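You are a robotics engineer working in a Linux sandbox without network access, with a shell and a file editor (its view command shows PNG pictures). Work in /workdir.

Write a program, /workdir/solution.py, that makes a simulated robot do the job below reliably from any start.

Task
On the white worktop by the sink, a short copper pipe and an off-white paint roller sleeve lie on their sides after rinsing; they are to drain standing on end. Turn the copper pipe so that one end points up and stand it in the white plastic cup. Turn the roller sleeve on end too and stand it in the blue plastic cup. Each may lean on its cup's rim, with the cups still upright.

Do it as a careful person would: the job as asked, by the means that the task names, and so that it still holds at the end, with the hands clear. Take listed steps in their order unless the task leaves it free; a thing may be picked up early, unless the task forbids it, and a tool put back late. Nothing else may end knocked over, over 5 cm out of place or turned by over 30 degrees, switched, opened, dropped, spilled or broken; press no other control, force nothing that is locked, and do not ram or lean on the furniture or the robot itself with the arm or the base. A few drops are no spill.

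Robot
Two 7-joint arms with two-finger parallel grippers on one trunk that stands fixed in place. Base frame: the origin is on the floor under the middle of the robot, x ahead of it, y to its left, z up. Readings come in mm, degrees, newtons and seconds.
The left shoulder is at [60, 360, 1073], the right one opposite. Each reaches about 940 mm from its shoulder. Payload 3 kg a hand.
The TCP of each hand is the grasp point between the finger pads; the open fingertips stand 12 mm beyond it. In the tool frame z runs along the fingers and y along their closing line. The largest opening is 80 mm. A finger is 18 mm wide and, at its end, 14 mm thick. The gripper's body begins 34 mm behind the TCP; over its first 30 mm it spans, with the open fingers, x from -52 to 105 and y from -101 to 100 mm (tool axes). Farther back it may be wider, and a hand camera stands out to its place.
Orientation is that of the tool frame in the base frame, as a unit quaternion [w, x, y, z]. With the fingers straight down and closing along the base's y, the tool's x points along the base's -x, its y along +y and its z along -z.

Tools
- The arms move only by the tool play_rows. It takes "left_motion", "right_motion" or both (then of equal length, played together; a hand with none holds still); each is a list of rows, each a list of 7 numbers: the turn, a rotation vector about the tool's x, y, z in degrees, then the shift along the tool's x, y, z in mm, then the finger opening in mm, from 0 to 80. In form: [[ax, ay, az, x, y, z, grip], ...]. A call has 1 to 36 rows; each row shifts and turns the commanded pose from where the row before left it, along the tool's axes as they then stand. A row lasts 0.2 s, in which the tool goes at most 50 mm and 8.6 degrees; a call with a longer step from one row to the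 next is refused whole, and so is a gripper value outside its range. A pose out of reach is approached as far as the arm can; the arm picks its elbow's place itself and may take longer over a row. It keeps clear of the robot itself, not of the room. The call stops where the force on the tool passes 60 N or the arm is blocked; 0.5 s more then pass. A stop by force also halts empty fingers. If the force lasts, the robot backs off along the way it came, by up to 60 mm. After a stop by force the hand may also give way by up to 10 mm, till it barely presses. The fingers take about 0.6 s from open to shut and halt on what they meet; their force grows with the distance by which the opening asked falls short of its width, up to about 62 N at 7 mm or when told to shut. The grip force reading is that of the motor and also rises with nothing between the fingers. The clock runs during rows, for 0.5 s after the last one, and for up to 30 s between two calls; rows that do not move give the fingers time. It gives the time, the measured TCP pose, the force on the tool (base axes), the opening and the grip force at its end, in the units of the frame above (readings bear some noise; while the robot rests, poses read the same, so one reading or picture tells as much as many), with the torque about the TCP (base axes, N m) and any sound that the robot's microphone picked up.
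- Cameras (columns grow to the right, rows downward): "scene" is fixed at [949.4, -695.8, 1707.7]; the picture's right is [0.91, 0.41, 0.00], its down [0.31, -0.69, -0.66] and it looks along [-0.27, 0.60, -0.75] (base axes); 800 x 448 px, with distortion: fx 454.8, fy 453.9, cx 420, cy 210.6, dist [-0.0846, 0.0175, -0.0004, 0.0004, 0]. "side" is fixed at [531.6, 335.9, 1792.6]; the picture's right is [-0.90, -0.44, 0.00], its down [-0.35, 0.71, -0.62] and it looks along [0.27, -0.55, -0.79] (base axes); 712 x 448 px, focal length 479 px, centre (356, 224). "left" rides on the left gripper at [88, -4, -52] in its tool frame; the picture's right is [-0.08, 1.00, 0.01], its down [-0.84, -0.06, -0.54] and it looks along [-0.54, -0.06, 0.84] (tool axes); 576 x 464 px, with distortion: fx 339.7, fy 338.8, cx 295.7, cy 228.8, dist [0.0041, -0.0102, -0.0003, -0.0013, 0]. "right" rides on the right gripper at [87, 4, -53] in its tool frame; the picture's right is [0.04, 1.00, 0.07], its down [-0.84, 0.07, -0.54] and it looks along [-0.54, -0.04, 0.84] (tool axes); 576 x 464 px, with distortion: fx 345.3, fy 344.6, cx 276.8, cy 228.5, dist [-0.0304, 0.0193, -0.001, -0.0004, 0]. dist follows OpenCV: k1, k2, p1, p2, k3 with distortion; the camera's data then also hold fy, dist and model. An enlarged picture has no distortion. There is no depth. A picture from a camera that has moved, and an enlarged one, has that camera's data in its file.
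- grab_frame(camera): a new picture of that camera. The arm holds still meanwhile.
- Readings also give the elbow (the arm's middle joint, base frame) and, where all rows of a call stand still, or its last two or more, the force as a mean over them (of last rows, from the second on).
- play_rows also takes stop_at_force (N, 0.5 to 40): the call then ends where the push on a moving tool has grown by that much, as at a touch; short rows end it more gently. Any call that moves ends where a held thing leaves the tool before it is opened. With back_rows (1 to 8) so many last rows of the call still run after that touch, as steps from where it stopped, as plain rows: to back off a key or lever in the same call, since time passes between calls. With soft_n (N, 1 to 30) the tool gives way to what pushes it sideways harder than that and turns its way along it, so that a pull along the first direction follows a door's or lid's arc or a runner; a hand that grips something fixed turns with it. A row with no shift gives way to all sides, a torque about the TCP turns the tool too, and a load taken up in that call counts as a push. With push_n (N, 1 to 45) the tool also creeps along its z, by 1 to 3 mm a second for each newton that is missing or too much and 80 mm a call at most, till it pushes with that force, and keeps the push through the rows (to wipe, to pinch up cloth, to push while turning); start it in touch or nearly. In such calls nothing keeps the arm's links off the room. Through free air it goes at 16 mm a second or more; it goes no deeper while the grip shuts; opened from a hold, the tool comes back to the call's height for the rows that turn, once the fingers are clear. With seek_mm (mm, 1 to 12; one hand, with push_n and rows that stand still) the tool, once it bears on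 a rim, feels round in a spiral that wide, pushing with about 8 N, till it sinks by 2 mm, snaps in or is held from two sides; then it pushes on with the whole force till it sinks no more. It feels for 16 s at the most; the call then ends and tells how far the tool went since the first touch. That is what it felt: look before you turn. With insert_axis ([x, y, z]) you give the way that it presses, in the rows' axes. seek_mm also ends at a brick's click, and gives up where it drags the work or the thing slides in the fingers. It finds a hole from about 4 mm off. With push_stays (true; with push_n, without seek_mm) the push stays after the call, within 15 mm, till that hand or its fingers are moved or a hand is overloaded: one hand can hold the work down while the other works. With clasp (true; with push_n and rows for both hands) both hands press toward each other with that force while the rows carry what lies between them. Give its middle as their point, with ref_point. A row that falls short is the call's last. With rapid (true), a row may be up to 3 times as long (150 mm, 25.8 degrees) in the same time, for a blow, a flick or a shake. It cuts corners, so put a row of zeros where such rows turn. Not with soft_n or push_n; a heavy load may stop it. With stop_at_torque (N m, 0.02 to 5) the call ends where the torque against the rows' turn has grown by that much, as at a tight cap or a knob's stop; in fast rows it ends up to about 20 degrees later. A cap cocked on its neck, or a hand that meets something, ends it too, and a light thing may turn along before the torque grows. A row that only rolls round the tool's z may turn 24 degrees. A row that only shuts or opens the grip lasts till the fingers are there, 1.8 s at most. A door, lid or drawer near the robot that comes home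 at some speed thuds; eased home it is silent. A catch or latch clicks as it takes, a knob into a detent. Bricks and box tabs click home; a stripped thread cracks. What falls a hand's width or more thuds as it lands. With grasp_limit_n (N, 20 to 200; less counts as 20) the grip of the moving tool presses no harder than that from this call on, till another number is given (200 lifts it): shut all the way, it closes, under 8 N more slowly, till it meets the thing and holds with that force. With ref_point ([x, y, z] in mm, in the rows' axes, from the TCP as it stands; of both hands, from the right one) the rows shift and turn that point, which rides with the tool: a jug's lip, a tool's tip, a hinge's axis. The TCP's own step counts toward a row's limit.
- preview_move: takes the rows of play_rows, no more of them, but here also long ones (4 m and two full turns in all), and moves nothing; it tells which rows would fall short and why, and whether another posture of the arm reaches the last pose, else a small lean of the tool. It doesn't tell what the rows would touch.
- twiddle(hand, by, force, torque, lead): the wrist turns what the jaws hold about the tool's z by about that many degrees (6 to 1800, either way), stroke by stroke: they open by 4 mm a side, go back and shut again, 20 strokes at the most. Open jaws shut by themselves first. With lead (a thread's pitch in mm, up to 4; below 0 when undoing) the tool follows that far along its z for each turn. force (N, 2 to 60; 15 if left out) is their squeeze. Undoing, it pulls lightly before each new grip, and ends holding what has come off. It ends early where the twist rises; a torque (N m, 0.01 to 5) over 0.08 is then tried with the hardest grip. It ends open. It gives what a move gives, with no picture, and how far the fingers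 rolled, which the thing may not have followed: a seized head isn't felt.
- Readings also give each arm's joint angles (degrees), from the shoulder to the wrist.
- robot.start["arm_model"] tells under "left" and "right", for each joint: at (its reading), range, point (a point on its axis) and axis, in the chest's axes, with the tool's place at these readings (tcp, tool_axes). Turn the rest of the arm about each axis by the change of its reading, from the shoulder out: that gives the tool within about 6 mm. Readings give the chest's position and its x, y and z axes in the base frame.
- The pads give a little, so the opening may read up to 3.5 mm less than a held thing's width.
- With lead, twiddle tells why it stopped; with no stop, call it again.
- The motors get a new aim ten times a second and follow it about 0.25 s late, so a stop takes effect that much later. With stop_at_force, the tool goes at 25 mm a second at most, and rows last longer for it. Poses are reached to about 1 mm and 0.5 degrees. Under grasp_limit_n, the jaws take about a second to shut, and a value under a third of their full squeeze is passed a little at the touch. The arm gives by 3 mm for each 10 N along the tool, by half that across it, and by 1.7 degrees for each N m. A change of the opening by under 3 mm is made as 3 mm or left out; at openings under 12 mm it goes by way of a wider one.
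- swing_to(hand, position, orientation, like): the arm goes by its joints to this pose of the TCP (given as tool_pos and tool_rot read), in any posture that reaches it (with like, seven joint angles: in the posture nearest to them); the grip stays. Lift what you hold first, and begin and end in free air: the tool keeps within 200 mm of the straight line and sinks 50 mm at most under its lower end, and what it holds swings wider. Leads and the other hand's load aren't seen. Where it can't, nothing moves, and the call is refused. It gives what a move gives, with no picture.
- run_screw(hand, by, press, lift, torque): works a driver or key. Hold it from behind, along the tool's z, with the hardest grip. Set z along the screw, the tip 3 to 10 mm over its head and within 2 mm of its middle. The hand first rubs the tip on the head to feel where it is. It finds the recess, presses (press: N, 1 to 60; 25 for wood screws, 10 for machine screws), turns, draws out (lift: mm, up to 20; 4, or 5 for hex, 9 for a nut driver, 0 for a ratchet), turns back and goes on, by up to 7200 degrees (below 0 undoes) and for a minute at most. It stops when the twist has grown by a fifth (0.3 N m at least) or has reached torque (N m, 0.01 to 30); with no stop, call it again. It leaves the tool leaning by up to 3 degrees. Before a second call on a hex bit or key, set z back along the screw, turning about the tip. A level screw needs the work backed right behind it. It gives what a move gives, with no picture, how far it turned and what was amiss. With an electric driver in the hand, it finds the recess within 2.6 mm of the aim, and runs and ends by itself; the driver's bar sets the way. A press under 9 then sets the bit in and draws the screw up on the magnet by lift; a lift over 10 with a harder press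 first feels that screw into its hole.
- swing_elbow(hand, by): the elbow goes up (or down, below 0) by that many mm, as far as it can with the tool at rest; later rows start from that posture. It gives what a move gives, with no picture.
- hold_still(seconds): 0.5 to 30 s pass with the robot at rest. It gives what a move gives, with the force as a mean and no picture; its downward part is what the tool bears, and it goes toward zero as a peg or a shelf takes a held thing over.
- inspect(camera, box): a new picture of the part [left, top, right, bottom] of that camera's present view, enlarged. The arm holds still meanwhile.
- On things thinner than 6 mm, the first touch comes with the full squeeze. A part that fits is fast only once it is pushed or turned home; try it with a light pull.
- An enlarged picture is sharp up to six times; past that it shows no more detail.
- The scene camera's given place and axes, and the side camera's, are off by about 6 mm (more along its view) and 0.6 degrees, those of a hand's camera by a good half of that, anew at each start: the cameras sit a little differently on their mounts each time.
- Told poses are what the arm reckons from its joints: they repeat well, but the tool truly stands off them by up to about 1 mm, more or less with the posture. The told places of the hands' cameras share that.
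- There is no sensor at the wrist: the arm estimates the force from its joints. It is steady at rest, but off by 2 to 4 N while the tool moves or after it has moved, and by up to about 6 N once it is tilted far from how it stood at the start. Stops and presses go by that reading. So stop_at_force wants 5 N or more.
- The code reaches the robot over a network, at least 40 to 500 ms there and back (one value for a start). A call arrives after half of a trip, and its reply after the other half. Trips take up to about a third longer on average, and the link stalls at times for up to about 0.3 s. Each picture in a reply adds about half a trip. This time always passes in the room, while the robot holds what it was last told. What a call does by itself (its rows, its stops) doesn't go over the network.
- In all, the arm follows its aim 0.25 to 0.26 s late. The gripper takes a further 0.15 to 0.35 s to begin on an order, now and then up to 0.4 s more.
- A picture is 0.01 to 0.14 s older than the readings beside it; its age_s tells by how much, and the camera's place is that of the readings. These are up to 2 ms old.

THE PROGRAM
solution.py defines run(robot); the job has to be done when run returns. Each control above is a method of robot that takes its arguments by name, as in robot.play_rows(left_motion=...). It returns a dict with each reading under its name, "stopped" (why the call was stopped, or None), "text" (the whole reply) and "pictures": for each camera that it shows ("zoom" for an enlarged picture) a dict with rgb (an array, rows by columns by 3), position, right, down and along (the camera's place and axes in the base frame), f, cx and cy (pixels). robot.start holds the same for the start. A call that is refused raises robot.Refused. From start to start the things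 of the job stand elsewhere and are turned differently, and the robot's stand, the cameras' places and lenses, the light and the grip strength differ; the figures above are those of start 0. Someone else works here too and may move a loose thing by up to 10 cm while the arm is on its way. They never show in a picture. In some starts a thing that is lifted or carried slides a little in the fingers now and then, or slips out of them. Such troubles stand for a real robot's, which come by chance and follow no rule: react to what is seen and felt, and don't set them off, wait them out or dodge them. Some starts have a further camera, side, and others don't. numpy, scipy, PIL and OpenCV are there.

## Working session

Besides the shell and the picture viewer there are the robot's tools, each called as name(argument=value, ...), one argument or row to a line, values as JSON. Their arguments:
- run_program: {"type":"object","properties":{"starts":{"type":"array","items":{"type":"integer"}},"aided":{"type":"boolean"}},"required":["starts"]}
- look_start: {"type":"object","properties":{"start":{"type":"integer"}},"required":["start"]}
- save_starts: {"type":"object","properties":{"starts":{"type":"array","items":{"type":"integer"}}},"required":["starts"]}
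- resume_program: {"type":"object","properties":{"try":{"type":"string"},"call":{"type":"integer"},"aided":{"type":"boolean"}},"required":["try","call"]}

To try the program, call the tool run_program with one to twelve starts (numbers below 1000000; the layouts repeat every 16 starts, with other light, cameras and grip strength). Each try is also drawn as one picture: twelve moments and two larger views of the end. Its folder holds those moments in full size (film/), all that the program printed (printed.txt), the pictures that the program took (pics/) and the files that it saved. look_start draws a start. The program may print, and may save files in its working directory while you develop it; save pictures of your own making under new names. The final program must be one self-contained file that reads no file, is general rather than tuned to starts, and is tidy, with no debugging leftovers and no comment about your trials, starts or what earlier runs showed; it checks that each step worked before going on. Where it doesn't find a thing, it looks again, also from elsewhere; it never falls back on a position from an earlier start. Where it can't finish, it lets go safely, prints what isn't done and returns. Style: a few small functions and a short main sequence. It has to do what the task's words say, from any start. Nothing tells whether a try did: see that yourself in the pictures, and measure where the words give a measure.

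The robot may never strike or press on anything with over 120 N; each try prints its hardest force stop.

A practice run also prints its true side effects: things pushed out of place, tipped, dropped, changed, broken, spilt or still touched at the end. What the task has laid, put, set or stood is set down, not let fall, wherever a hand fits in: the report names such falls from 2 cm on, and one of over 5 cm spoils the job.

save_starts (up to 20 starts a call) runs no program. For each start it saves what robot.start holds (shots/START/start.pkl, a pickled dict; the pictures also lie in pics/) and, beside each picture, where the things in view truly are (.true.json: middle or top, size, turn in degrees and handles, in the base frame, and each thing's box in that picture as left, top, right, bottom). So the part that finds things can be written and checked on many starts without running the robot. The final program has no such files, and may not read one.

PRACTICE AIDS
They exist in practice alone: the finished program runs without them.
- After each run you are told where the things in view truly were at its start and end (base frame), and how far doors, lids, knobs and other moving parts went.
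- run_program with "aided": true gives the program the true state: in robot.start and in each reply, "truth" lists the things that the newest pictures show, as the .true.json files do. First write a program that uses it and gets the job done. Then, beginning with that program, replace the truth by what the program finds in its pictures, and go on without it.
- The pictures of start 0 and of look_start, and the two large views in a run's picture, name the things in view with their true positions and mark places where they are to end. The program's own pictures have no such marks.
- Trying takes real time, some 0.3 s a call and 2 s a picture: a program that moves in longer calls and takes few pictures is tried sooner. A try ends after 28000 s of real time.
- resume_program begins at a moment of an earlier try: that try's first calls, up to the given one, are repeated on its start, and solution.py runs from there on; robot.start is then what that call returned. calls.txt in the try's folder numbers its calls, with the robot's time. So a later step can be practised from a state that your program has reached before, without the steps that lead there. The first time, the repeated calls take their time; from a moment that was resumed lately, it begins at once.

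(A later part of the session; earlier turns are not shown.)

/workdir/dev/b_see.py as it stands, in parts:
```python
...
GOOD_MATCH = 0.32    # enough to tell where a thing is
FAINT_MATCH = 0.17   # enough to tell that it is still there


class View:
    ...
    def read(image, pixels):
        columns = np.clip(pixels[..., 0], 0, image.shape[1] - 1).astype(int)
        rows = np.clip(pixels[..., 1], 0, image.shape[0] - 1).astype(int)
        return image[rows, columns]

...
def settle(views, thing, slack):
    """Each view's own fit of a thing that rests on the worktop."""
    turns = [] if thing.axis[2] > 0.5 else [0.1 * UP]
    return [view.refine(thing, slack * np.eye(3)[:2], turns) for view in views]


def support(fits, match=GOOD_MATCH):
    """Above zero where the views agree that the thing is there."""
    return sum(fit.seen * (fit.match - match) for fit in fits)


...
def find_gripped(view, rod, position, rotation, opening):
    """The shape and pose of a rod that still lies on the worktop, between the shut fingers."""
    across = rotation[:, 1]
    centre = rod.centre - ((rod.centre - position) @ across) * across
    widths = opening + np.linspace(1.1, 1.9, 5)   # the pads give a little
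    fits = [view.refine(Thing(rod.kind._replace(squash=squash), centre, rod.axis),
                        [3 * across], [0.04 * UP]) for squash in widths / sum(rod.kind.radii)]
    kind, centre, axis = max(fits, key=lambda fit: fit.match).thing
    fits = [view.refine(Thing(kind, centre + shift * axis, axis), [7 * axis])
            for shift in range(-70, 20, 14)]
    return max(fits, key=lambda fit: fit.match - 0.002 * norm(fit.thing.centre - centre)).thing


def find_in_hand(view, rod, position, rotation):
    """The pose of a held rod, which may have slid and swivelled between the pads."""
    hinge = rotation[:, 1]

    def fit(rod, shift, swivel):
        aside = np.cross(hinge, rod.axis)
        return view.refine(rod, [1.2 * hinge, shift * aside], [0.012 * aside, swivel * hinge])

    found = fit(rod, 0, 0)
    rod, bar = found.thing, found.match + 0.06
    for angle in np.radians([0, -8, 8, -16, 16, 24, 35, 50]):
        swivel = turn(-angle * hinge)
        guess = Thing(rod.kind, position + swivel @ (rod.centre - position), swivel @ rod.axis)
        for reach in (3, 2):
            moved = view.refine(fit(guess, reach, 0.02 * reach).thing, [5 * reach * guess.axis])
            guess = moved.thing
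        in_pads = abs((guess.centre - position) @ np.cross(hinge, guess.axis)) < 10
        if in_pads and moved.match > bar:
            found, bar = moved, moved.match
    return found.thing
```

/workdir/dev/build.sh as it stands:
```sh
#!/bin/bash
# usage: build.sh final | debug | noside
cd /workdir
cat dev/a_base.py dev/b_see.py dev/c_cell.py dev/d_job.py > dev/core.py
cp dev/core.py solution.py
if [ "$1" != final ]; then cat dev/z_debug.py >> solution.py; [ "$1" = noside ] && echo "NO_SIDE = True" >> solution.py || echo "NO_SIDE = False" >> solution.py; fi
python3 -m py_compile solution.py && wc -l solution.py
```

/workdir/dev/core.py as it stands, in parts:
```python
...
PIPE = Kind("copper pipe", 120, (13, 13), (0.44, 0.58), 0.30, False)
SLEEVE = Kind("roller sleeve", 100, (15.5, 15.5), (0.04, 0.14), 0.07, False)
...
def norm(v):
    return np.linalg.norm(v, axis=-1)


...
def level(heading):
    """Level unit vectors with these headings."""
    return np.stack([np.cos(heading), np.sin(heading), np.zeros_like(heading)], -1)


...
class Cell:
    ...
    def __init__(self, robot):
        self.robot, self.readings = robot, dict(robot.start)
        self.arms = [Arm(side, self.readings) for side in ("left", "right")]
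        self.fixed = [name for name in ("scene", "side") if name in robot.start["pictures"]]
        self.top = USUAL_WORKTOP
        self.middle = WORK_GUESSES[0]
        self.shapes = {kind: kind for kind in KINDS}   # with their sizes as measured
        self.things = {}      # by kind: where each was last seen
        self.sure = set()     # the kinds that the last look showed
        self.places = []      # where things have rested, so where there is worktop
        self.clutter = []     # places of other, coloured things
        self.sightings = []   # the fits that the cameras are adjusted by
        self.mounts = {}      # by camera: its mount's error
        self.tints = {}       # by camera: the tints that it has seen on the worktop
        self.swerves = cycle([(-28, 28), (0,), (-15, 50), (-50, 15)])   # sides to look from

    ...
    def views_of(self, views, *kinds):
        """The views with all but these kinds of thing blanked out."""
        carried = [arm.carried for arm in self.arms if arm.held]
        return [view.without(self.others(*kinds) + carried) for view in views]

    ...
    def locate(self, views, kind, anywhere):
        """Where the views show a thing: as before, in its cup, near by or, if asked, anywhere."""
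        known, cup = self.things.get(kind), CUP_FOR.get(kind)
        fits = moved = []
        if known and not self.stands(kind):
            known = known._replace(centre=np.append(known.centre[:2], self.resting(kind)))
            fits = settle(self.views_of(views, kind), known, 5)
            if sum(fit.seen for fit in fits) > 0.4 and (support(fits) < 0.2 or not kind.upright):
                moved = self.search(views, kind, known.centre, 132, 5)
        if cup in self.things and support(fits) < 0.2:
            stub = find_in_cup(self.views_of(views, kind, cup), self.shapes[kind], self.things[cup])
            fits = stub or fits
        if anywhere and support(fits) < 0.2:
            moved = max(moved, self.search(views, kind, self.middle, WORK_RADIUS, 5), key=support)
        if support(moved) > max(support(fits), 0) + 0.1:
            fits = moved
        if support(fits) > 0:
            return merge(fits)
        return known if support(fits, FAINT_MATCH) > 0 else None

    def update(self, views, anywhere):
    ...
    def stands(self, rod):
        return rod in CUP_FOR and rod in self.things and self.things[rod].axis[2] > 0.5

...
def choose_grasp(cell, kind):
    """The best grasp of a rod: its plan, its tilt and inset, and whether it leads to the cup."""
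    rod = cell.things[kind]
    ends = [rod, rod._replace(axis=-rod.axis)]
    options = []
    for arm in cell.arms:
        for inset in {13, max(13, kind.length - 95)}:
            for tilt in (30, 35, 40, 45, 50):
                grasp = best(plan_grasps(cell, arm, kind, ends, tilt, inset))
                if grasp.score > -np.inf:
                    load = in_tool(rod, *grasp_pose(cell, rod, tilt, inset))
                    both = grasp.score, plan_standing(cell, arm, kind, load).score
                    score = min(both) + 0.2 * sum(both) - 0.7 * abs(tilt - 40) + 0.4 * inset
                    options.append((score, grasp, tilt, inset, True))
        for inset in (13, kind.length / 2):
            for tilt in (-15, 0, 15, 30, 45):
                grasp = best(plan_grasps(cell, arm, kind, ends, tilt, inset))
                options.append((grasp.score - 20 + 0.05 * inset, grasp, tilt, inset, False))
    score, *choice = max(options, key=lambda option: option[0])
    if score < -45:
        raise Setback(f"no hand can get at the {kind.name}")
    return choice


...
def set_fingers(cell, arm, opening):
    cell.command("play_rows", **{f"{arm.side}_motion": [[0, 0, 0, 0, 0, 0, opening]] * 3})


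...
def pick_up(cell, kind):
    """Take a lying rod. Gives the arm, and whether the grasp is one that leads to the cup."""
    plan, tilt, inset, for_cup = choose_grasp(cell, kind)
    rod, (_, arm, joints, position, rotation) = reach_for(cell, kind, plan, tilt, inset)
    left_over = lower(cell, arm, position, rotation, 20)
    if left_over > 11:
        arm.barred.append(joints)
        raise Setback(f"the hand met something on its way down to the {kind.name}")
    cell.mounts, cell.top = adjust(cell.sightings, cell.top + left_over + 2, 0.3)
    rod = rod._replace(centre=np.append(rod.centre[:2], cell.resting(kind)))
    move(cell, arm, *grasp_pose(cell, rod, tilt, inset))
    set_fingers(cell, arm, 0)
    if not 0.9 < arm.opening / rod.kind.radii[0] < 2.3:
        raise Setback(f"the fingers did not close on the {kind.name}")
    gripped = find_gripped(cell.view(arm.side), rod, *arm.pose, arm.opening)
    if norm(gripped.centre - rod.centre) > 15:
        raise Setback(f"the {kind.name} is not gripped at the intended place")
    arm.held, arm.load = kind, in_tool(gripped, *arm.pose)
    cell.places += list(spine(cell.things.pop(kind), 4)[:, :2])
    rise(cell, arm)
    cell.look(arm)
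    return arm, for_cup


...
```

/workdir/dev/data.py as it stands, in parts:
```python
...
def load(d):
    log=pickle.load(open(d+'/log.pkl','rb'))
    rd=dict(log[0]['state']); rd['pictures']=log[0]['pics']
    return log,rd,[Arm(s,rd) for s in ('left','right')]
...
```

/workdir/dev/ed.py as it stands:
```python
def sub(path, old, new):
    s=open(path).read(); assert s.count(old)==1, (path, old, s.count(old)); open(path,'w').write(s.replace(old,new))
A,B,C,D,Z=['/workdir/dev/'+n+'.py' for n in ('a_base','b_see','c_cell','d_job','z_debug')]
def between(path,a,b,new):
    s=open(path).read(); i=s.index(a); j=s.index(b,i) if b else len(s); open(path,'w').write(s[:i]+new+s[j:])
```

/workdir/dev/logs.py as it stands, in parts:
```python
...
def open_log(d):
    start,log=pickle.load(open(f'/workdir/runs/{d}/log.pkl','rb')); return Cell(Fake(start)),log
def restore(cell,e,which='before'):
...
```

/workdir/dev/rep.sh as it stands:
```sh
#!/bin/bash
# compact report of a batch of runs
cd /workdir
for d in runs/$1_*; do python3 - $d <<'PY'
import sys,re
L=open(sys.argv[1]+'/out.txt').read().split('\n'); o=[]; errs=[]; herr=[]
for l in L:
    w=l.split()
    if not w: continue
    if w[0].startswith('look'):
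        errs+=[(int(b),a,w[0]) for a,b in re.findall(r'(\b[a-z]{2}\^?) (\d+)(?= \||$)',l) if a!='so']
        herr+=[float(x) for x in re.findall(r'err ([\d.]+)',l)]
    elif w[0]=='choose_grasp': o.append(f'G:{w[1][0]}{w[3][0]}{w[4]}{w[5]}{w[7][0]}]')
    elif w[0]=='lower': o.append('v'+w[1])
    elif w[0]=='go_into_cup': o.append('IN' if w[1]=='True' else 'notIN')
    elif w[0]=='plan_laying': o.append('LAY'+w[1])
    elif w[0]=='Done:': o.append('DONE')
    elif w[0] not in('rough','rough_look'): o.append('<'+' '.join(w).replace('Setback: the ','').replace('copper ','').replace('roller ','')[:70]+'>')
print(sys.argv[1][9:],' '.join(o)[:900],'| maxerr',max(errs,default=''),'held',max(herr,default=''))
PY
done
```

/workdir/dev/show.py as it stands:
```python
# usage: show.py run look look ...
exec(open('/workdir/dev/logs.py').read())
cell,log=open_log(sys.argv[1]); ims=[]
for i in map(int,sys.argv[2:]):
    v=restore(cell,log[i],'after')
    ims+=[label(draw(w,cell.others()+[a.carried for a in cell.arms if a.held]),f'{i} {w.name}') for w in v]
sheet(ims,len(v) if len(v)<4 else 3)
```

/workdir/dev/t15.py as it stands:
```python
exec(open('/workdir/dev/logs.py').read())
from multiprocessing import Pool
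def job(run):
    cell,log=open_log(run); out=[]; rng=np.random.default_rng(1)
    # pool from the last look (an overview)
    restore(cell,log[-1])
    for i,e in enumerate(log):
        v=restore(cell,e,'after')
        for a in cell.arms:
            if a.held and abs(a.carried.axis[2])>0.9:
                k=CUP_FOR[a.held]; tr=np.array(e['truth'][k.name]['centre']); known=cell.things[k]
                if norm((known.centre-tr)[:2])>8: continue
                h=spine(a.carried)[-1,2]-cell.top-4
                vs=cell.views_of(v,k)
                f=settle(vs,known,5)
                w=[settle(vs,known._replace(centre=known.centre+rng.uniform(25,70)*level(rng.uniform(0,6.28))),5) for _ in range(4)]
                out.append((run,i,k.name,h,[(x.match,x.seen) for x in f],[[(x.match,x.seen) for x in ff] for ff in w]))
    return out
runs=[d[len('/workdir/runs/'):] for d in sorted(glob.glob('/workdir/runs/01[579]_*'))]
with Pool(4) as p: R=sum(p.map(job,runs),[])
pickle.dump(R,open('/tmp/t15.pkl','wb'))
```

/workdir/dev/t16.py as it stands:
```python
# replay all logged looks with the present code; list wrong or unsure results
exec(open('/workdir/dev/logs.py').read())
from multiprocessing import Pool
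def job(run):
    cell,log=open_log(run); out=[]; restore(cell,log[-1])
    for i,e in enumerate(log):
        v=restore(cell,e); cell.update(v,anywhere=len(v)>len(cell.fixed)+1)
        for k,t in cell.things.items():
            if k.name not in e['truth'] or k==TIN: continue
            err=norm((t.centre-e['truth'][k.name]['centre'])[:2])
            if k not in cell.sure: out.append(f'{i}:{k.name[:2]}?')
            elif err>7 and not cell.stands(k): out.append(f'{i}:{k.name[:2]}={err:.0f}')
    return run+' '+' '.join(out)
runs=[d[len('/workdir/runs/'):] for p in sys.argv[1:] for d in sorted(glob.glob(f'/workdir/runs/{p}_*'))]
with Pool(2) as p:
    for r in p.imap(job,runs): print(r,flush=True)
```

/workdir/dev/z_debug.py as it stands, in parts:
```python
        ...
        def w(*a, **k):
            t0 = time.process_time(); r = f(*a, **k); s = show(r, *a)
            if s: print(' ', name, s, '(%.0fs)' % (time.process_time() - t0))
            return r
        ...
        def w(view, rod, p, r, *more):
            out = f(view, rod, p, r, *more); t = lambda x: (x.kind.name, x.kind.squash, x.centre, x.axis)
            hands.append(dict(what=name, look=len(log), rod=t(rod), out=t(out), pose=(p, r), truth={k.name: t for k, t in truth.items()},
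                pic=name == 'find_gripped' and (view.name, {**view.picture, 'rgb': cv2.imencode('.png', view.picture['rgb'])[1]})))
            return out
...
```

```bash
cd /workdir && python3 - <<'E'
exec(open('dev/ed.py').read())
sub(B,'''    kind, centre, axis = max(fits, key=lambda fit: fit.match).thing
''','''    found = max(fits, key=lambda fit: fit.match)
    kind, centre, axis = found.thing
''')
sub(B,'''    return max(fits, key=lambda fit: fit.match - 0.002 * norm(fit.thing.centre - centre)).thing
''','''    moved = max(fits, key=lambda fit: fit.match - 0.002 * norm(fit.thing.centre - centre))
    return (moved if moved.match > found.match + CLEAR_GAIN else found).thing
''')
sub(B,'found.match + 0.06','found.match + CLEAR_GAIN')
sub(B,'''FAINT_MATCH = 0.17   # enough to tell that it is still there
''','''FAINT_MATCH = 0.17   # enough to tell that it is still there
CLEAR_GAIN = 0.06    # enough to tell that it has shifted in the fingers
''')
sub(C,'''        self.swerves = cycle''','''        self.grips = []       # kind, tilt and inset of each grip so far; a retry takes another
        self.swerves = cycle''')
sub(C,'''                    score = min(both) + 0.2 * sum(both) - 0.7 * abs(tilt - 40) + 0.4 * inset
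''','''                    score = (min(both) + 0.2 * sum(both) - 0.7 * abs(tilt - 40) + 0.4 * inset
                             - 4 * cell.grips.count((kind, tilt, inset)))
''')
sub(D,'''    set_fingers(cell, arm, 0)
''','''    set_fingers(cell, arm, 0)
    cell.grips.append((kind, tilt, inset))
''')
E
python3 dev/t18.py; (python3 dev/t11.py 0 > /tmp/b0.txt & python3 dev/t11.py 1 > /tmp/b1.txt; wait); sort /tmp/b0.txt /tmp/b1.txt | cut -d' ' -f2- | paste - - -
```

```text
tcp [ 753.36 -109.45  925.36] true offset 49.69231548823164
-4 [0, 0, 0, 0, 0, 0, 0, 0, 0, 0, 0, 0, 0, 0, 0, 0]
-2 [0, 0, 0, 0, 0, 0, 0, 0, 0, 0, 0, 0, 0, 0, 0, 0]
0 [0, 0, 0, 0, 0, 0, 0, 0, 0, 0, 0, 0, 0, 0, 0, 0]
2 [0, 0, 0, 0, 0, 0, 0, 0, 0, 0, 0, 0, 0, 0, 0, 0]
4 [0, 0, 0, 0, 0, 0, 0, 0, 0, 0, 0, 0, 0, 0, 0, 0]
c 1 (1): 1 2 2 | r 2 (2): 2 2 2	c 1 (1): 1 2 2 | r 1 (1): 3 4 2	c 2 (2): 2 1 1 | r 0 (0): 2 3 3
	c 2 (2): 1 2 2 | r 1 (49): 1 1 1	c 1 (1): 1 2 2 | r 1 (1): 2 2 2
c 3 (3): 4 3 3 | r 1 (2): 1 3 3	c 2 (2): 2 1 1 | r 2 (2): 3 1 1	c 2 (2): 2 2 2 | r 1 (1): 1 2 2
c 2 (12): 2 1 2 | r 1 (1): 2 1 1	c 2 (1): 1 1 1 | r 2 (2): 2 2 1	c 2 (2): 2 1 1 | r 3 (3): 2 3 3
c 2 (2): 1 1 2 | r 1 (1): 1 1 1	c 1 (1): 1 2 2 | r 2 (0): 2 3 2	c 1 (1): 1 1 1 | r 1 (1): 1 1 2
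c 1 (1): 3 3 3 | r 3 (3): 3 3 3	c 2 (2): 2 2 3 | r 1 (1): 4 2 1	c 1 (30): 2 2 3 | r 2 (15): 2 2 2
c 2 (2): 1 2 2 | r 1 (1): 2 2 1	c 1 (1): 1 0 1 | r 2 (2): 1 1 2	c 1 (1): 1 1 2 | r 1 (1): 2 2 2
c 2 (2): 1 2 2 | r 1 (1): 1 2 1	c 0 (1): 2 3 3 | r 3 (3): 4 2 4	c 1 (28): 1 1 1 | r 3 (3): 3 2 2
c 2 (2): 2 2 2 | r 2 (2): 2 3 3	c 2 (26): 2 2 2 | r 2 (2): 1 2 2	c 1 (1): 2 2 1 | r 4 (3): 4 2 2
c 1 (1): 1 1 3 | r 2 (2): 2 2 2	c 3 (3): 2 3 3 | r 2 (2): 3 2 3	c 2 (23): 2 2 2 | r 2 (2): 2 2 1
c 1 (1): 1 | r 1 (1): 2	c 2 (2): 2 | r 1 (1): 1	c 1 (1): 1 | r 3 (3): 4
c 3 (3): 3 | r 3 (3): 3	c 3 (3): 4 | r 3 (3): 4	c 2 (2): 2 | r 3 (3): 3
c 4 (4): 4 5 5 | r 1 (1): 2 2 2		
```

```bash
cd /workdir && python3 dev/t15.py && python3 - <<'E'
import pickle,numpy as np
R=pickle.load(open('/tmp/t15.pkl','rb'))
sup=lambda f:sum(s*(m-.17) for m,s in f)
for name,sel in (('all',slice(None)),('wrist',slice(0,1))):
  for lo,hi in ((95,130),(60,95),(20,60)):
    rs=[r for r in R if lo<r[3]<hi]
    g=np.sort([sup(r[4][sel]) for r in rs]); b=np.sort([sup(w[sel]) for r in rs for w in r[5]])
    print(name,lo,len(rs),'good min',g[:7].round(3),'bad max',b[-5:].round(3))
E
python3 dev/t16.py 015 017
```

```text
all 95 40 good min [0.    0.    0.037 0.044 0.044 0.059 0.102] bad max [0.    0.    0.    0.    0.001]
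all 60 39 good min [0.002 0.01  0.014 0.074 0.078 0.098 0.1  ] bad max [-0.018 -0.016 -0.008 -0.006 -0.003]
all 20 36 good min [-0.006  0.082  0.109  0.113  0.132  0.146  0.164] bad max [-0.031 -0.03  -0.011 -0.01  -0.003]
wrist 95 40 good min [-0.004 -0.003 -0.002  0.     0.     0.     0.   ] bad max [0.    0.    0.    0.    0.001]
wrist 60 39 good min [-0.002  0.002  0.002  0.002  0.004  0.005  0.009] bad max [0. 0. 0. 0. 0.]
wrist 20 36 good min [0.023 0.025 0.028 0.049 0.052 0.052 0.058] bad max [0.01  0.01  0.015 0.027 0.029]
015_start19 5:bl?
015_start20 3:ro? 4:ro? 6:ro?
015_start23 7:ro?
015_start24 
015_start25 
015_start26 1:co=8
015_start27 13:wh? 16:wh?
015_start28 
017_start29 
017_start30 11:wh? 12:wh? 13:wh?
017_start300005 8:wh? 9:wh? 10:wh?
017_start31 
017_start32 
017_start34 1:co?
017_start35 
017_start900011 
```

```bash
cd /workdir && python3 - <<'E'
import pickle,numpy as np
R=pickle.load(open('/tmp/t15.pkl','rb'))
print([(r[1],np.round(r[4],2).tolist()) for r in R if '300005' in r[0]])
for t in (.17,.22,.25,.3):
  for lo,hi in ((95,130),(60,95),(20,60)):
    rs=[r for r in R if lo<r[3]<hi]; ok=lambda f:sum(s*(m-.17) for m,s in f)>0 or max(m for m,s in f)>t
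    print(t,lo,'miss',sum(not ok(r[4]) for r in rs),'/',len(rs),'false',sum(ok(w) for r in rs for w in r[5]),'/',4*len(rs), np.sort([r[4][0][0] for r in rs])[:5].round(2))
E
python3 dev/show.py 017_start300005 9
```

```text
[(7, [[0.0, 0.03], [0.11, 0.84], [0.43, 0.73]]), (8, [[0.21, 0.13], [0.1, 0.78], [0.34, 0.31]]), (9, [[0.23, 0.37], [0.1, 0.69], [0.25, 0.21]]), (15, [[0.0, 0.0], [0.33, 0.79], [0.6, 0.74]]), (16, [[0.29, 0.2], [0.11, 0.63], [0.49, 0.76]]), (17, [[0.31, 0.48], [0.03, 0.39], [0.34, 0.68]])]
0.17 95 miss 2 / 40 false 5 / 160 [0. 0. 0. 0. 0.]
0.17 60 miss 0 / 39 false 6 / 156 [0.12 0.19 0.2  0.2  0.21]
0.17 20 miss 0 / 36 false 11 / 144 [0.23 0.23 0.25 0.26 0.27]
0.22 95 miss 2 / 40 false 3 / 160 [0. 0. 0. 0. 0.]
0.22 60 miss 0 / 39 false 1 / 156 [0.12 0.19 0.2  0.2  0.21]
0.22 20 miss 0 / 36 false 1 / 144 [0.23 0.23 0.25 0.26 0.27]
0.25 95 miss 2 / 40 false 2 / 160 [0. 0. 0. 0. 0.]
0.25 60 miss 0 / 39 false 1 / 156 [0.12 0.19 0.2  0.2  0.21]
0.25 20 miss 0 / 36 false 0 / 144 [0.23 0.23 0.25 0.26 0.27]
0.3 95 miss 2 / 40 false 2 / 160 [0. 0. 0. 0. 0.]
0.3 60 miss 0 / 39 false 1 / 156 [0.12 0.19 0.2  0.2  0.21]
0.3 20 miss 1 / 36 false 0 / 144 [0.23 0.23 0.25 0.26 0.27]
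```

View /workdir/pics/a.png

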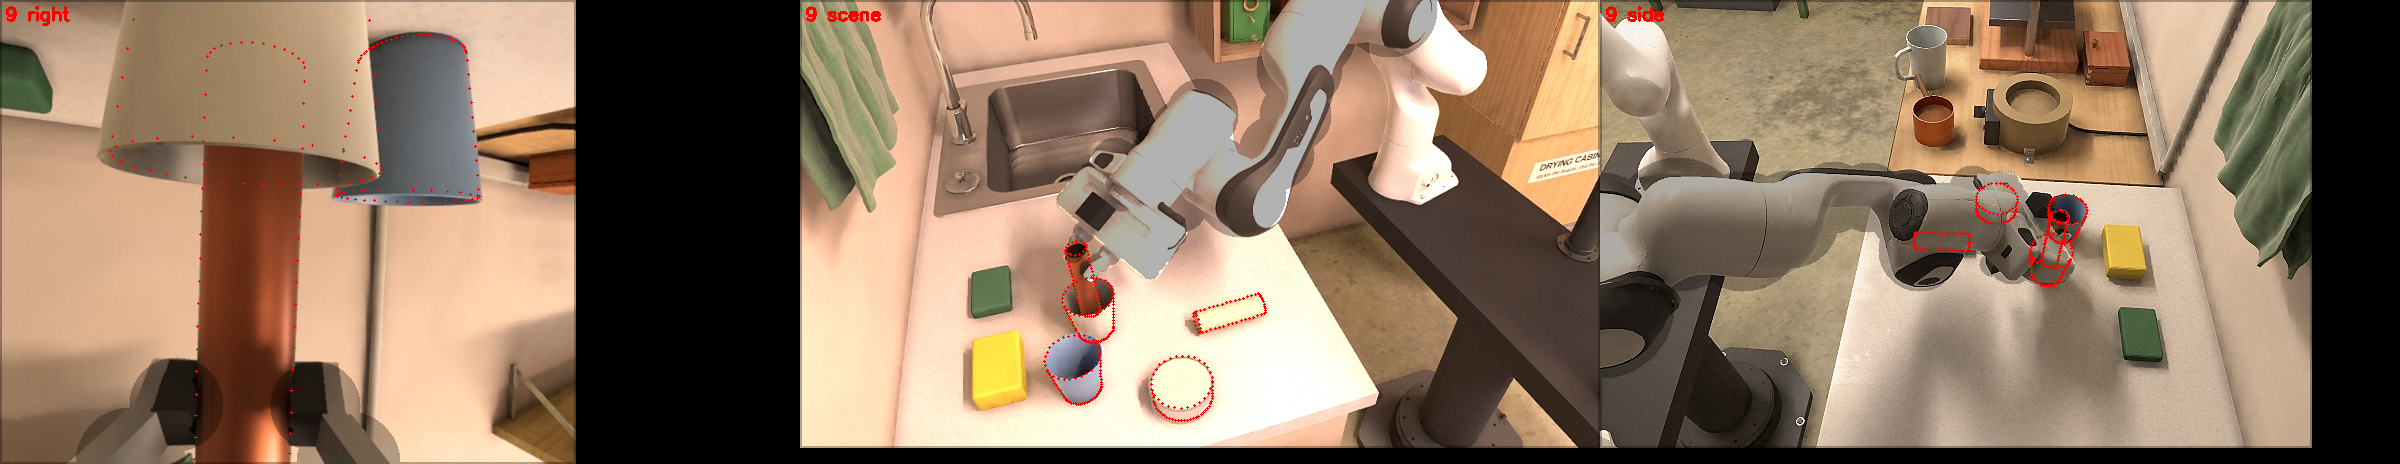

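```bash
cd /workdir && python3 - <<'E'
exec(open('dev/ed.py').read())
sub(B,'''FAINT_MATCH = 0.17   # enough to tell that it is still there
''','''FAIR_MATCH = 0.21    # enough, in one view, to tell that it is still there
FAINT_MATCH = 0.17   # the same, as the mean of all views
''')
sub(C,'''        return known if support(fits, FAINT_MATCH) > 0 else None
''','''        if support(fits, FAINT_MATCH) > 0 or any(fit.match > FAIR_MATCH for fit in fits):
            return known
        return None
''')
E
cat > dev/t19.py <<'E'
# how often is a lying rod wrongly confirmed at an empty place?
exec(open('/workdir/dev/logs.py').read())
from multiprocessing import Pool
def job(run):
    cell,log=open_log(run); out=[]; rng=np.random.default_rng(1); restore(cell,log[-1])
    for i,e in enumerate(log):
        v=restore(cell,e,'after')
        for k in (PIPE,SLEEVE):
            if k in cell.things and not cell.stands(k):
                known=cell.things[k]; vs=cell.views_of(v,k)
                for _ in range(2):
                    f=settle(vs,known._replace(centre=known.centre+rng.uniform(50,100)*level(rng.uniform(0,6.28))),5)
                    out.append((k==PIPE,support(f,.17)>0.02,support(f,.17)>0,max(x.match for x in f)>.21))
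    return out
runs=[d[len('/workdir/runs/'):] for d in sorted(glob.glob('/workdir/runs/01[57]_*'))]
with Pool(2) as p: R=np.array(sum(p.map(job,runs),[]))
for k in (1,0): print(k,(R[:,0]==k).sum(),R[R[:,0]==k].sum(0))
E
python3 dev/t19.py
```

```text
1 148 [148   4   6   4]
0 394 [0 1 1 2]
```

```bash
cd /workdir && bash dev/build.sh debug
```

```text
1097 solution.py
```

run_program(
  starts=[104,105,106,107,108,109,110,111,112,113,114,115],
  aided=true,
)

```text
start 104: the program ran to its end; ended at 222 s after 125 calls; force stops 0; side effects: none; picture: runs/025_start104/film.png
truly, at the start (base frame, mm): copper ferrule pipe middle [722.0, -148.0, 923.0], turned 51.0 degrees; white mixing cup middle [708.0, 53.0, 945.0], turned -89.0 degrees; mini roller sleeve middle [650.0, 177.0, 926.0], turned 25.0 degrees; blue mixing cup middle [867.0, 74.0, 945.0], turned 75.0 degrees; open soap paste tin middle [775.0, 274.0, 925.0], turned -158.0 degrees
truly, at the end (base frame, mm): copper ferrule pipe middle [707.0, 53.0, 974.0], turned 100.0 degrees; white mixing cup middle [708.0, 53.0, 945.0], turned -89.0 degrees; mini roller sleeve middle [867.0, 74.0, 964.0], turned -120.0 degrees; blue mixing cup middle [868.0, 74.0, 945.0], turned 75.0 degrees; green nest box middle [369.0, -766.0, 1030.0], turned -179.0 degrees; copper hide glue kettle middle [579.0, 547.0, 890.0], turned 112.0 degrees; hide glue heater switch middle [703.0, 557.0, 888.0], turned to 0.0 degrees (shut 0.0, open 90.0); measuring jug middle [595.0, 737.0, 915.0], turned -73.0 degrees
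truly, parts that move: hide glue heater switch turns from 0 (shut) to 90 (open) degrees: 0 at the start, 0 to 0 on the way, 0 at the end; tap spout turns from 0 (shut) to 60 (open) degrees: 0 at the start, 0 to 0 on the way, 0 at the end

start 105: the program ran to its end; ended at 327 s after 153 calls; force stops 0; side effects: none; picture: runs/025_start105/film.png
truly, at the start (base frame, mm): copper ferrule pipe middle [709.0, -86.0, 924.0], turned 3.0 degrees; white mixing cup middle [781.0, -216.0, 946.0], turned 172.0 degrees; mini roller sleeve middle [678.0, 122.0, 926.0], turned 144.0 degrees; blue mixing cup middle [789.0, 78.0, 946.0], turned 164.0 degrees; open soap paste tin middle [800.0, 218.0, 926.0], turned -159.0 degrees; copper hide glue kettle middle [608.0, 534.0, 891.0], turned 111.0 degrees
truly, at the end (base frame, mm): copper ferrule pipe middle [780.0, -215.0, 975.0], turned -11.0 degrees; white mixing cup middle [781.0, -216.0, 946.0], turned 172.0 degrees; mini roller sleeve middle [789.0, 79.0, 965.0], turned -131.0 degrees; blue mixing cup middle [789.0, 78.0, 946.0], turned 164.0 degrees; green nest box roof middle [359.0, -795.0, 1118.0], turned to -0.0 degrees (shut 0.0, open 100.0); red toy tipper lorry rear axle middle [387.0, -797.0, 1290.0], turned to -0.0 degrees (shut 0.0, open 360.0); red toy tipper lorry tipping bed middle [368.0, -798.0, 1311.0], turned to -0.0 degrees (shut 0.0, open 50.0); red toy tipper lorry middle [339.0, -798.0, 1313.0], turned -179.0 degrees; red toy tipper lorry front axle middle [291.0, -799.0, 1290.0], turned to -0.0 degrees (shut 0.0, open 360.0); green nest box middle [359.0, -793.0, 1031.0], turned 179.0 degrees; copper hide glue kettle middle [608.0, 534.0, 891.0], turned 111.0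 degrees; hide glue heater switch middle [725.0, 522.0, 889.0], turned to 0.0 degrees (shut 0.0, open 90.0); measuring jug middle [651.0, 710.0, 915.0], turned -26.0 degrees
truly, parts that move: green nest box roof turns from 0 (shut) to 100 (open) degrees: -0 at the start, -0 to -0 on the way, -0 at the end; red nest box roof turns from 0 (shut) to 100 (open) degrees: -0 at the start, -0 to -0 on the way, -0 at the end; hide glue heater switch turns from 0 (shut) to 90 (open) degrees: 0 at the start, 0 to 0 on the way, 0 at the end; brush sink cupboard door turns from 0 (shut) to 94 (open) degrees: 0 at the start, 0 to 0 on the way, 0 at the end; red toy tipper lorry rear axle turns from 0 (shut) to 360 (open) degrees: -0 at the start, -0 to -0 on the way, -0 at the end; red toy tipper lorry tipping bed turns from 0 (shut) to 50 (open) degrees: -0 at the start, -0 to -0 on the way, -0 at the end; red toy tipper lorry front axle turns from 0 (shut) to 360 (open) degrees: -0 at the start, -0 to -0 on the way, -0 at the end; blue toy tipper lorry rear axle turns from 0 (shut) to 360 (open) degrees: -0 at the start, -0 to -0 on the way, -0 at the end

start 106: the program ran to its end; ended at 262 s after 127 calls; force stops 0; side effects: none; picture: runs/025_start106/film.png
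truly, at the start (base frame, mm): copper ferrule pipe middle [758.0, -160.0, 928.0], turned 128.0 degrees; white mixing cup middle [923.0, -167.0, 950.0], turned 49.0 degrees; mini roller sleeve middle [676.0, 116.0, 930.0], turned -115.0 degrees; blue mixing cup middle [701.0, 6.0, 950.0], turned 177.0 degrees; open soap paste tin middle [745.0, 267.0, 930.0], turned 170.0 degrees
truly, at the end (base frame, mm): copper ferrule pipe middle [923.0, -165.0, 979.0], turned 49.0 degrees; white mixing cup middle [923.0, -166.0, 950.0], turned 49.0 degrees; mini roller sleeve middle [701.0, 8.0, 969.0], turned -109.0 degrees; blue mixing cup middle [701.0, 6.0, 950.0], turned 177.0 degrees; green nest box roof middle [394.0, -789.0, 1122.0], turned to -0.0 degrees (shut 0.0, open 100.0); copper hide glue kettle middle [587.0, 547.0, 895.0], turned 115.0 degrees; green nest box middle [394.0, -787.0, 1035.0], turned -178.0 degrees; red nest box roof middle [215.0, -801.0, 1122.0], turned to -0.0 degrees (shut 0.0, open 100.0); measuring jug middle [633.0, 676.0, 919.0], turned -72.0 degrees; hide glue heater switch middle [699.0, 543.0, 893.0], turned to 0.0 degrees (shut 0.0, open 90.0); red nest box middle [215.0, -799.0, 1035.0], turned -179.0 degrees
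truly, parts that move: hide glue heater switch turns from 0 (shut) to 90 (open) degrees: 0 at the start, 0 to 0 on the way, 0 at the end; tap spout turns from 0 (shut) to 60 (open) degrees: 0 at the start, 0 to 0 on the way, 0 at the end; tap lever turns from 0 (shut) to 40 (open) degrees: -0 at the start, -0 to -0 on the way, -0 at the end; green nest box roof turns from 0 (shut) to 100 (open) degrees: -0 at the start, -0 to -0 on the way, -0 at the end; red toy tipper lorry rear axle turns from 0 (shut) to 360 (open) degrees: -0 at the start, -0 to -0 on the way, -0 at the end; red toy tipper lorry tipping bed turns from 0 (shut) to 50 (open) degrees: -0 at the start, -0 to -0 on the way, -0 at the end; red toy tipper lorry front axle turns from 0 (shut) to 360 (open) degrees: -0 at the start, -0 to -0 on the way, -0 at the end; red nest box roof turns from 0 (shut) to 100 (open) degrees: -0 at the start, -0 to -0 on the way, -0 at the end

start 107: the program ran to its end; ended at 215 s after 106 calls; force stops 0; side effects: none; picture: runs/025_start107/film.png
truly, at the start (base frame, mm): copper ferrule pipe middle [512.0, -495.0, 915.0], turned 68.0 degrees; white mixing cup middle [577.0, -833.0, 937.0], turned -158.0 degrees; mini roller sleeve middle [636.0, -367.0, 918.0], turned 12.0 degrees; blue mixing cup middle [871.0, -484.0, 937.0], turned 7.0 degrees
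truly, at the end (base frame, mm): copper ferrule pipe middle [577.0, -832.0, 966.0], turned 31.0 degrees; white mixing cup middle [577.0, -833.0, 937.0], turned -158.0 degrees; mini roller sleeve middle [874.0, -487.0, 956.0], turned -91.0 degrees; blue mixing cup middle [871.0, -485.0, 937.0], turned 7.0 degrees
truly, parts that move: brush sink cupboard door turns from 0 (shut) to 94 (open) degrees: 0 at the start, 0 to 0 on the way, 0 at the end; tap spout turns from 0 (shut) to 60 (open) degrees: 0 at the start, 0 to 0 on the way, 0 at the end; tap lever turns from 0 (shut) to 40 (open) degrees: -0 at the start, -0 to -0 on the way, -0 at the end; hide glue heater switch turns from 0 (shut) to 90 (open) degrees: 0 at the start, 0 to 0 on the way, 0 at the end

start 108: the program ran to its end; ended at 218 s after 116 calls; force stops 0; side effects: none; picture: runs/025_start108/film.png
truly, at the start (base frame, mm): copper ferrule pipe middle [714.0, -113.0, 930.0], turned 31.0 degrees; white mixing cup middle [912.0, -185.0, 953.0], turned -2.0 degrees; mini roller sleeve middle [738.0, 88.0, 933.0], turned -85.0 degrees; blue mixing cup middle [883.0, -33.0, 953.0], turned -33.0 degrees
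truly, at the end (base frame, mm): copper ferrule pipe middle [911.0, -187.0, 981.0], turned -97.0 degrees; white mixing cup middle [912.0, -185.0, 953.0], turned -2.0 degrees; mini roller sleeve middle [882.0, -36.0, 971.0], turned -116.0 degrees; blue mixing cup middle [883.0, -33.0, 953.0], turned -34.0 degrees; green nest box roof middle [417.0, -801.0, 1124.0], turned to -0.0 degrees (shut 0.0, open 100.0); green nest box middle [417.0, -798.0, 1037.0], turned -179.0 degrees; red nest box roof middle [238.0, -809.0, 1124.0], turned to -0.0 degrees (shut 0.0, open 100.0); copper hide glue kettle middle [630.0, 513.0, 898.0], turned 115.0 degrees; measuring jug middle [616.0, 683.0, 922.0], turned -108.0 degrees; red nest box middle [238.0, -806.0, 1037.0], turned 180.0 degrees
truly, parts that move: green nest box roof turns from 0 (shut) to 100 (open) degrees: -0 at the start, -0 to -0 on the way, -0 at the end; red nest box roof turns from 0 (shut) to 100 (open) degrees: -0 at the start, -0 to -0 on the way, -0 at the end; brush sink cupboard door turns from 0 (shut) to 94 (open) degrees: 0 at the start, 0 to 0 on the way, 0 at the end; tap spout turns from 0 (shut) to 60 (open) degrees: 0 at the start, 0 to 0 on the way, 0 at the end; hide glue heater switch turns from 0 (shut) to 90 (open) degrees: 0 at the start, 0 to 0 on the way, 0 at the end

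start 109: the program ran to its end; ended at 215 s after 128 calls; force stops 0; side effects: none; picture: runs/025_start109/film.png
truly, at the start (base frame, mm): copper ferrule pipe middle [600.0, -164.0, 926.0], turned -179.0 degrees; white mixing cup middle [965.0, -352.0, 948.0], turned -30.0 degrees; mini roller sleeve middle [640.0, 31.0, 929.0], turned 12.0 degrees; blue mixing cup middle [798.0, -67.0, 948.0], turned -9.0 degrees
truly, at the end (base frame, mm): copper ferrule pipe middle [967.0, -351.0, 977.0], turned -68.0 degrees; white mixing cup middle [965.0, -352.0, 948.0], turned -30.0 degrees; mini roller sleeve middle [799.0, -66.0, 967.0], turned -118.0 degrees; blue mixing cup middle [797.0, -67.0, 948.0], turned -9.0 degrees; copper hide glue kettle middle [599.0, 434.0, 893.0], turned 103.0 degrees; measuring jug middle [664.0, 540.0, 917.0], turned -119.0 degrees; green nest box roof middle [251.0, -855.0, 1120.0], turned to -0.0 degrees (shut 0.0, open 100.0); hide glue heater switch middle [720.0, 430.0, 891.0], turned to 0.0 degrees (shut 0.0, open 90.0)
truly, parts that move: green nest box roof turns from 0 (shut) to 100 (open) degrees: -0 at the start, -0 to -0 on the way, -0 at the end; red toy tipper lorry rear axle turns from 0 (shut) to 360 (open) degrees: -0 at the start, -0 to -0 on the way, -0 at the end; hide glue heater switch turns from 0 (shut) to 90 (open) degrees: 0 at the start, 0 to 0 on the way, 0 at the end; tap spout turns from 0 (shut) to 60 (open) degrees: 0 at the start, 0 to 0 on the way, 0 at the end; tap lever turns from 0 (shut) to 40 (open) degrees: -0 at the start, -0 to -0 on the way, -0 at the end; red toy tipper lorry tipping bed turns from 0 (shut) to 50 (open) degrees: -0 at the start, -0 to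 -0 on the way, -0 at the end

start 110: the program ran to its end; ended at 194 s after 111 calls; force stops 0; side effects: none; picture: runs/025_start110/film.png
truly, at the start (base frame, mm): copper ferrule pipe middle [748.0, -77.0, 921.0], turned 159.0 degrees; white mixing cup middle [871.0, -224.0, 943.0], turned 137.0 degrees; mini roller sleeve middle [732.0, 53.0, 924.0], turned 128.0 degrees; blue mixing cup middle [912.0, -18.0, 943.0], turned -178.0 degrees; copper hide glue kettle middle [648.0, 462.0, 889.0], turned 110.0 degrees; open soap paste tin middle [878.0, 127.0, 923.0], turned 141.0 degrees
truly, at the end (base frame, mm): copper ferrule pipe middle [872.0, -225.0, 972.0], turned 168.0 degrees; white mixing cup middle [871.0, -224.0, 943.0], turned 137.0 degrees; mini roller sleeve middle [868.0, -62.0, 962.0], turned -101.0 degrees; blue mixing cup middle [866.0, -61.0, 943.0], turned -178.0 degrees; copper hide glue kettle middle [648.0, 462.0, 889.0], turned 110.0 degrees; green nest box middle [296.0, -832.0, 1028.0], turned 174.0 degrees; measuring jug middle [726.0, 587.0, 913.0], turned -131.0 degrees
truly, parts that move: brush sink cupboard door turns from 0 (shut) to 94 (open) degrees: 0 at the start, 0 to 0 on the way, 0 at the end; tap spout turns from 0 (shut) to 60 (open) degrees: 0 at the start, 0 to 0 on the way, 0 at the end; hide glue heater switch turns from 0 (shut) to 90 (open) degrees: 0 at the start, 0 to 0 on the way, 0 at the end

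start 111: the program ran to its end; ended at 220 s after 119 calls; force stops 0; side effects: none; picture: runs/025_start111/film.png
truly, at the start (base frame, mm): copper ferrule pipe middle [833.0, -278.0, 925.0], turned 4.0 degrees; white mixing cup middle [953.0, -317.0, 947.0], turned 53.0 degrees; mini roller sleeve middle [716.0, 21.0, 927.0], turned 47.0 degrees; blue mixing cup middle [895.0, -48.0, 947.0], turned 70.0 degrees
truly, at the end (base frame, mm): copper ferrule pipe middle [953.0, -317.0, 976.0], turned -152.0 degrees; white mixing cup middle [953.0, -317.0, 947.0], turned 53.0 degrees; mini roller sleeve middle [895.0, -48.0, 966.0], turned -68.0 degrees; blue mixing cup middle [895.0, -48.0, 947.0], turned 70.0 degrees; green nest box roof middle [266.0, -833.0, 1119.0], turned to -0.0 degrees (shut 0.0, open 100.0); green nest box middle [266.0, -830.0, 1032.0], turned 171.0 degrees; copper hide glue kettle middle [697.0, 428.0, 892.0], turned 101.0 degrees
truly, parts that move: green nest box roof turns from 0 (shut) to 100 (open) degrees: -0 at the start, -0 to -0 on the way, -0 at the end; tap spout turns from 0 (shut) to 60 (open) degrees: 0 at the start, 0 to 0 on the way, 0 at the end; tap lever turns from 0 (shut) to 40 (open) degrees: -0 at the start, -0 to -0 on the way, -0 at the end; hide glue heater switch turns from 0 (shut) to 90 (open) degrees: 0 at the start, 0 to 0 on the way, 0 at the end; brush sink cupboard door turns from 0 (shut) to 94 (open) degrees: 0 at the start, 0 to 0 on the way, 0 at the end

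start 112: the program ran to its end; ended at 226 s after 129 calls; force stops 0; side effects: none; picture: runs/025_start112/film.png
truly, at the start (base frame, mm): copper ferrule pipe middle [774.0, -120.0, 926.0], turned -96.0 degrees; white mixing cup middle [975.0, -325.0, 948.0], turned -171.0 degrees; mini roller sleeve middle [677.0, 49.0, 928.0], turned -26.0 degrees; blue mixing cup middle [883.0, 20.0, 948.0], turned -109.0 degrees; open soap paste tin middle [796.0, 137.0, 928.0], turned 148.0 degrees; copper hide glue kettle middle [656.0, 463.0, 893.0], turned 104.0 degrees
truly, at the end (base frame, mm): copper ferrule pipe middle [975.0, -323.0, 977.0], turned 135.0 degrees; white mixing cup middle [975.0, -325.0, 948.0], turned -171.0 degrees; mini roller sleeve middle [884.0, 20.0, 967.0], turned 96.0 degrees; blue mixing cup middle [883.0, 20.0, 948.0], turned -109.0 degrees; green nest box roof middle [303.0, -840.0, 1120.0], turned to -0.0 degrees (shut 0.0, open 100.0); red toy tipper lorry rear axle middle [331.0, -844.0, 1292.0], turned to -0.0 degrees (shut 0.0, open 360.0); red toy tipper lorry tipping bed middle [312.0, -843.0, 1313.0], turned to -0.0 degrees (shut 0.0, open 50.0); copper hide glue kettle middle [656.0, 463.0, 893.0], turned 104.0 degrees; red toy tipper lorry middle [283.0, -841.0, 1316.0], turned 176.0 degrees; green nest box middle [304.0, -837.0, 1033.0], turned 175.0 degrees; measuring jug middle [705.0, 642.0, 917.0], turned -111.0 degrees
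truly, parts that move: green nest box roof turns from 0 (shut) to 100 (open) degrees: -0 at the start, -0 to -0 on the way, -0 at the end; tap spout turns from 0 (shut) to 60 (open) degrees: 0 at the start, 0 to 0 on the way, 0 at the end; tap lever turns from 0 (shut) to 40 (open) degrees: -0 at the start, -0 to -0 on the way, -0 at the end; red toy tipper lorry rear axle turns from 0 (shut) to 360 (open) degrees: -0 at the start, -0 to -0 on the way, -0 at the end; red toy tipper lorry tipping bed turns from 0 (shut) to 50 (open) degrees: -0 at the start, -0 to -0 on the way, -0 at the end; red toy tipper lorry front axle turns from 0 (shut) to 360 (open) degrees: -0 at the start, -0 to -0 on the way, -0 at the end; hide glue heater switch turns from 0 (shut) to 90 (open) degrees: 0 at the start, 0 to 0 on the way, 0 at the end

start 113: the program ran to its end; ended at 291 s after 131 calls; force stops 0; side effects: none; picture: runs/025_start113/film.png
truly, at the start (base frame, mm): copper ferrule pipe middle [644.0, -129.0, 926.0], turned -5.0 degrees; white mixing cup middle [769.0, -118.0, 949.0], turned 1.0 degrees; mini roller sleeve middle [650.0, 146.0, 929.0], turned 49.0 degrees; blue mixing cup middle [914.0, 38.0, 949.0], turned 32.0 degrees; copper hide glue kettle middle [627.0, 448.0, 894.0], turned 103.0 degrees
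truly, at the end (base frame, mm): copper ferrule pipe middle [771.0, -119.0, 977.0], turned 150.0 degrees; white mixing cup middle [769.0, -118.0, 949.0], turned 1.0 degrees; mini roller sleeve middle [916.0, 38.0, 967.0], turned -92.0 degrees; blue mixing cup middle [914.0, 37.0, 949.0], turned 32.0 degrees; copper hide glue kettle middle [627.0, 448.0, 894.0], turned 103.0 degrees; measuring jug middle [688.0, 601.0, 918.0], turned -54.0 degrees; green nest box middle [266.0, -838.0, 1033.0], turned 174.0 degrees
truly, parts that move: hide glue heater switch turns from 0 (shut) to 90 (open) degrees: 0 at the start, 0 to 0 on the way, 0 at the end

start 114: the program ran to its end; ended at 273 s after 119 calls; force stops 0; side effects: none; picture: runs/025_start114/film.png
truly, at the start (base frame, mm): copper ferrule pipe middle [685.0, -84.0, 925.0], turned -160.0 degrees; white mixing cup middle [950.0, -98.0, 947.0], turned -132.0 degrees; mini roller sleeve middle [745.0, 161.0, 928.0], turned 180.0 degrees; blue mixing cup middle [697.0, 10.0, 947.0], turned 61.0 degrees; open soap paste tin middle [870.0, 235.0, 927.0], turned 138.0 degrees; copper hide glue kettle middle [628.0, 545.0, 892.0], turned 108.0 degrees
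truly, at the end (base frame, mm): copper ferrule pipe middle [951.0, -99.0, 976.0], turned -103.0 degrees; white mixing cup middle [950.0, -98.0, 947.0], turned -132.0 degrees; mini roller sleeve middle [698.0, 10.0, 966.0], turned -167.0 degrees; blue mixing cup middle [698.0, 11.0, 947.0], turned 61.0 degrees; green nest box roof middle [361.0, -765.0, 1119.0], turned to -0.0 degrees (shut 0.0, open 100.0); green nest box middle [362.0, -762.0, 1032.0], turned 178.0 degrees; red nest box roof middle [182.0, -764.0, 1119.0], turned to -0.0 degrees (shut 0.0, open 100.0); copper hide glue kettle middle [628.0, 545.0, 892.0], turned 108.0 degrees; red nest box middle [182.0, -762.0, 1032.0], turned 177.0 degrees
truly, parts that move: green nest box roof turns from 0 (shut) to 100 (open) degrees: -0 at the start, -0 to -0 on the way, -0 at the end; red nest box roof turns from 0 (shut) to 100 (open) degrees: -0 at the start, -0 to -0 on the way, -0 at the end; brush sink cupboard door turns from 0 (shut) to 94 (open) degrees: 0 at the start, 0 to 0 on the way, 0 at the end; tap spout turns from 0 (shut) to 60 (open) degrees: 0 at the start, 0 to 0 on the way, 0 at the end; hide glue heater switch turns from 0 (shut) to 90 (open) degrees: 0 at the start, 0 to 0 on the way, 0 at the end

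start 115: the program ran to its end; ended at 198 s after 105 calls; force stops 0; side effects: none; picture: runs/025_start115/film.png
truly, at the start (base frame, mm): copper ferrule pipe middle [388.0, -600.0, 914.0], turned 178.0 degrees; white mixing cup middle [569.0, -878.0, 936.0], turned -172.0 degrees; mini roller sleeve middle [648.0, -375.0, 917.0], turned 51.0 degrees; blue mixing cup middle [476.0, -695.0, 936.0], turned -109.0 degrees
truly, at the end (base frame, mm): copper ferrule pipe middle [569.0, -877.0, 965.0], turned 170.0 degrees; white mixing cup middle [569.0, -877.0, 936.0], turned -172.0 degrees; mini roller sleeve middle [476.0, -695.0, 955.0], turned -116.0 degrees; blue mixing cup middle [476.0, -694.0, 936.0], turned -109.0 degrees
truly, parts that move: tap spout turns from 0 (shut) to 60 (open) degrees: 0 at the start, 0 to 0 on the way, 0 at the end; tap lever turns from 0 (shut) to 40 (open) degrees: -0 at the start, -0 to -0 on the way, -0 at the end; hide glue heater switch turns from 0 (shut) to 90 (open) degrees: 0 at the start, 0 to 0 on the way, 0 at the end
```

```bash
cd /workdir && bash dev/rep.sh $(ls runs | tail -1 | cut -c1-3)
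```

```text
start104 G:cr25[40,T] <pipe has moved> G:cr25[40,T] v-3.2 v-2.1 IN G:rl24[40,T] v-1.9 v-0.5 IN DONE DONE <cpu 123> | maxerr (2, 'co^', 'look14') held 2.2
start105 G:cr25[40,T] v-1.8 <pipe slipped out of the fingers> G:cl27[35,T] v-2.9 v-1.6 IN G:rr24[40,T] v-1.3 v2.1 IN DONE DONE <cpu 123> | maxerr (5, 'co^', 'look17') held 2.9
start106 G:cr25[30,T] <pipe has moved> G:cr15[30,T] v-2.9 v-0.5 IN G:rl10[35,T] v-1.2 v0.0 IN DONE DONE <cpu 114> | maxerr (3, 'ro^', 'look16') held 2.7
start107 G:cr26[40,T] v-5.8 v-0.5 IN G:rr26[35,T] v-2.2 v-0.2 IN DONE DONE <cpu 112> | maxerr (4, 'ro^', 'look13') held 2.1
start108 G:cr26[40,T] v-1.0 v-0.6 IN G:rl26[35,T] v-2.2 v0.8 IN DONE DONE <cpu 117> | maxerr (6, 'ro^', 'look13') held 2.6
start109 G:cr28[40,T] <pipe has moved> G:cr28[40,T] v-2.3 v0.2 IN G:rl27[35,T] v-1.1 v2.2 IN DONE DONE <cpu 125> | maxerr (4, 'ro^', 'look16') held 3.3
start110 G:cr9[35,T] v-2.9 v-0.4 IN G:rr18[40,T] v-2.0 v-1.3 IN DONE DONE <cpu 118> | maxerr (2, 'ro', 'look2') held 2.5
start111 G:cr28[40,T] v-3.5 v1.1 IN G:rr23[40,T] v-1.8 v0.5 IN DONE DONE <cpu 119> | maxerr (2, 'wh', 'look10') held 1.1
start112 G:cr26[40,T] v-0.5 v0.7 IN G:rl28[40,T] <sleeve has moved> G:rl30[35,T] v-3.0 v-0.0 IN DONE DONE <cpu 114> | maxerr (16, 'ro', 'look8') held 2.5
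start113 G:cl24[40,T] v-4.7 v-0.8 IN G:rl26[40,T] v25.6 <hand met something on its way down to the sleeve> G:rl24[40,T] v-1.7 v-0.7 IN DONE DONE <cpu 132> | maxerr (15, 'ro', 'look9') held 2.6
start114 G:cr28[35,T] v-3.1 v-0.3 IN G:rl10[40,T] v-2.2 v-0.4 IN DONE DONE <cpu 121> | maxerr (2, 'ro', 'look6') held 2.0
start115 G:cr9[40,T] v-1.8 v-0.8 IN G:rr27[40,T] v-2.0 v-0.8 IN DONE DONE <cpu 91> | maxerr (2, 'ro^', 'look13') held 1.9
```

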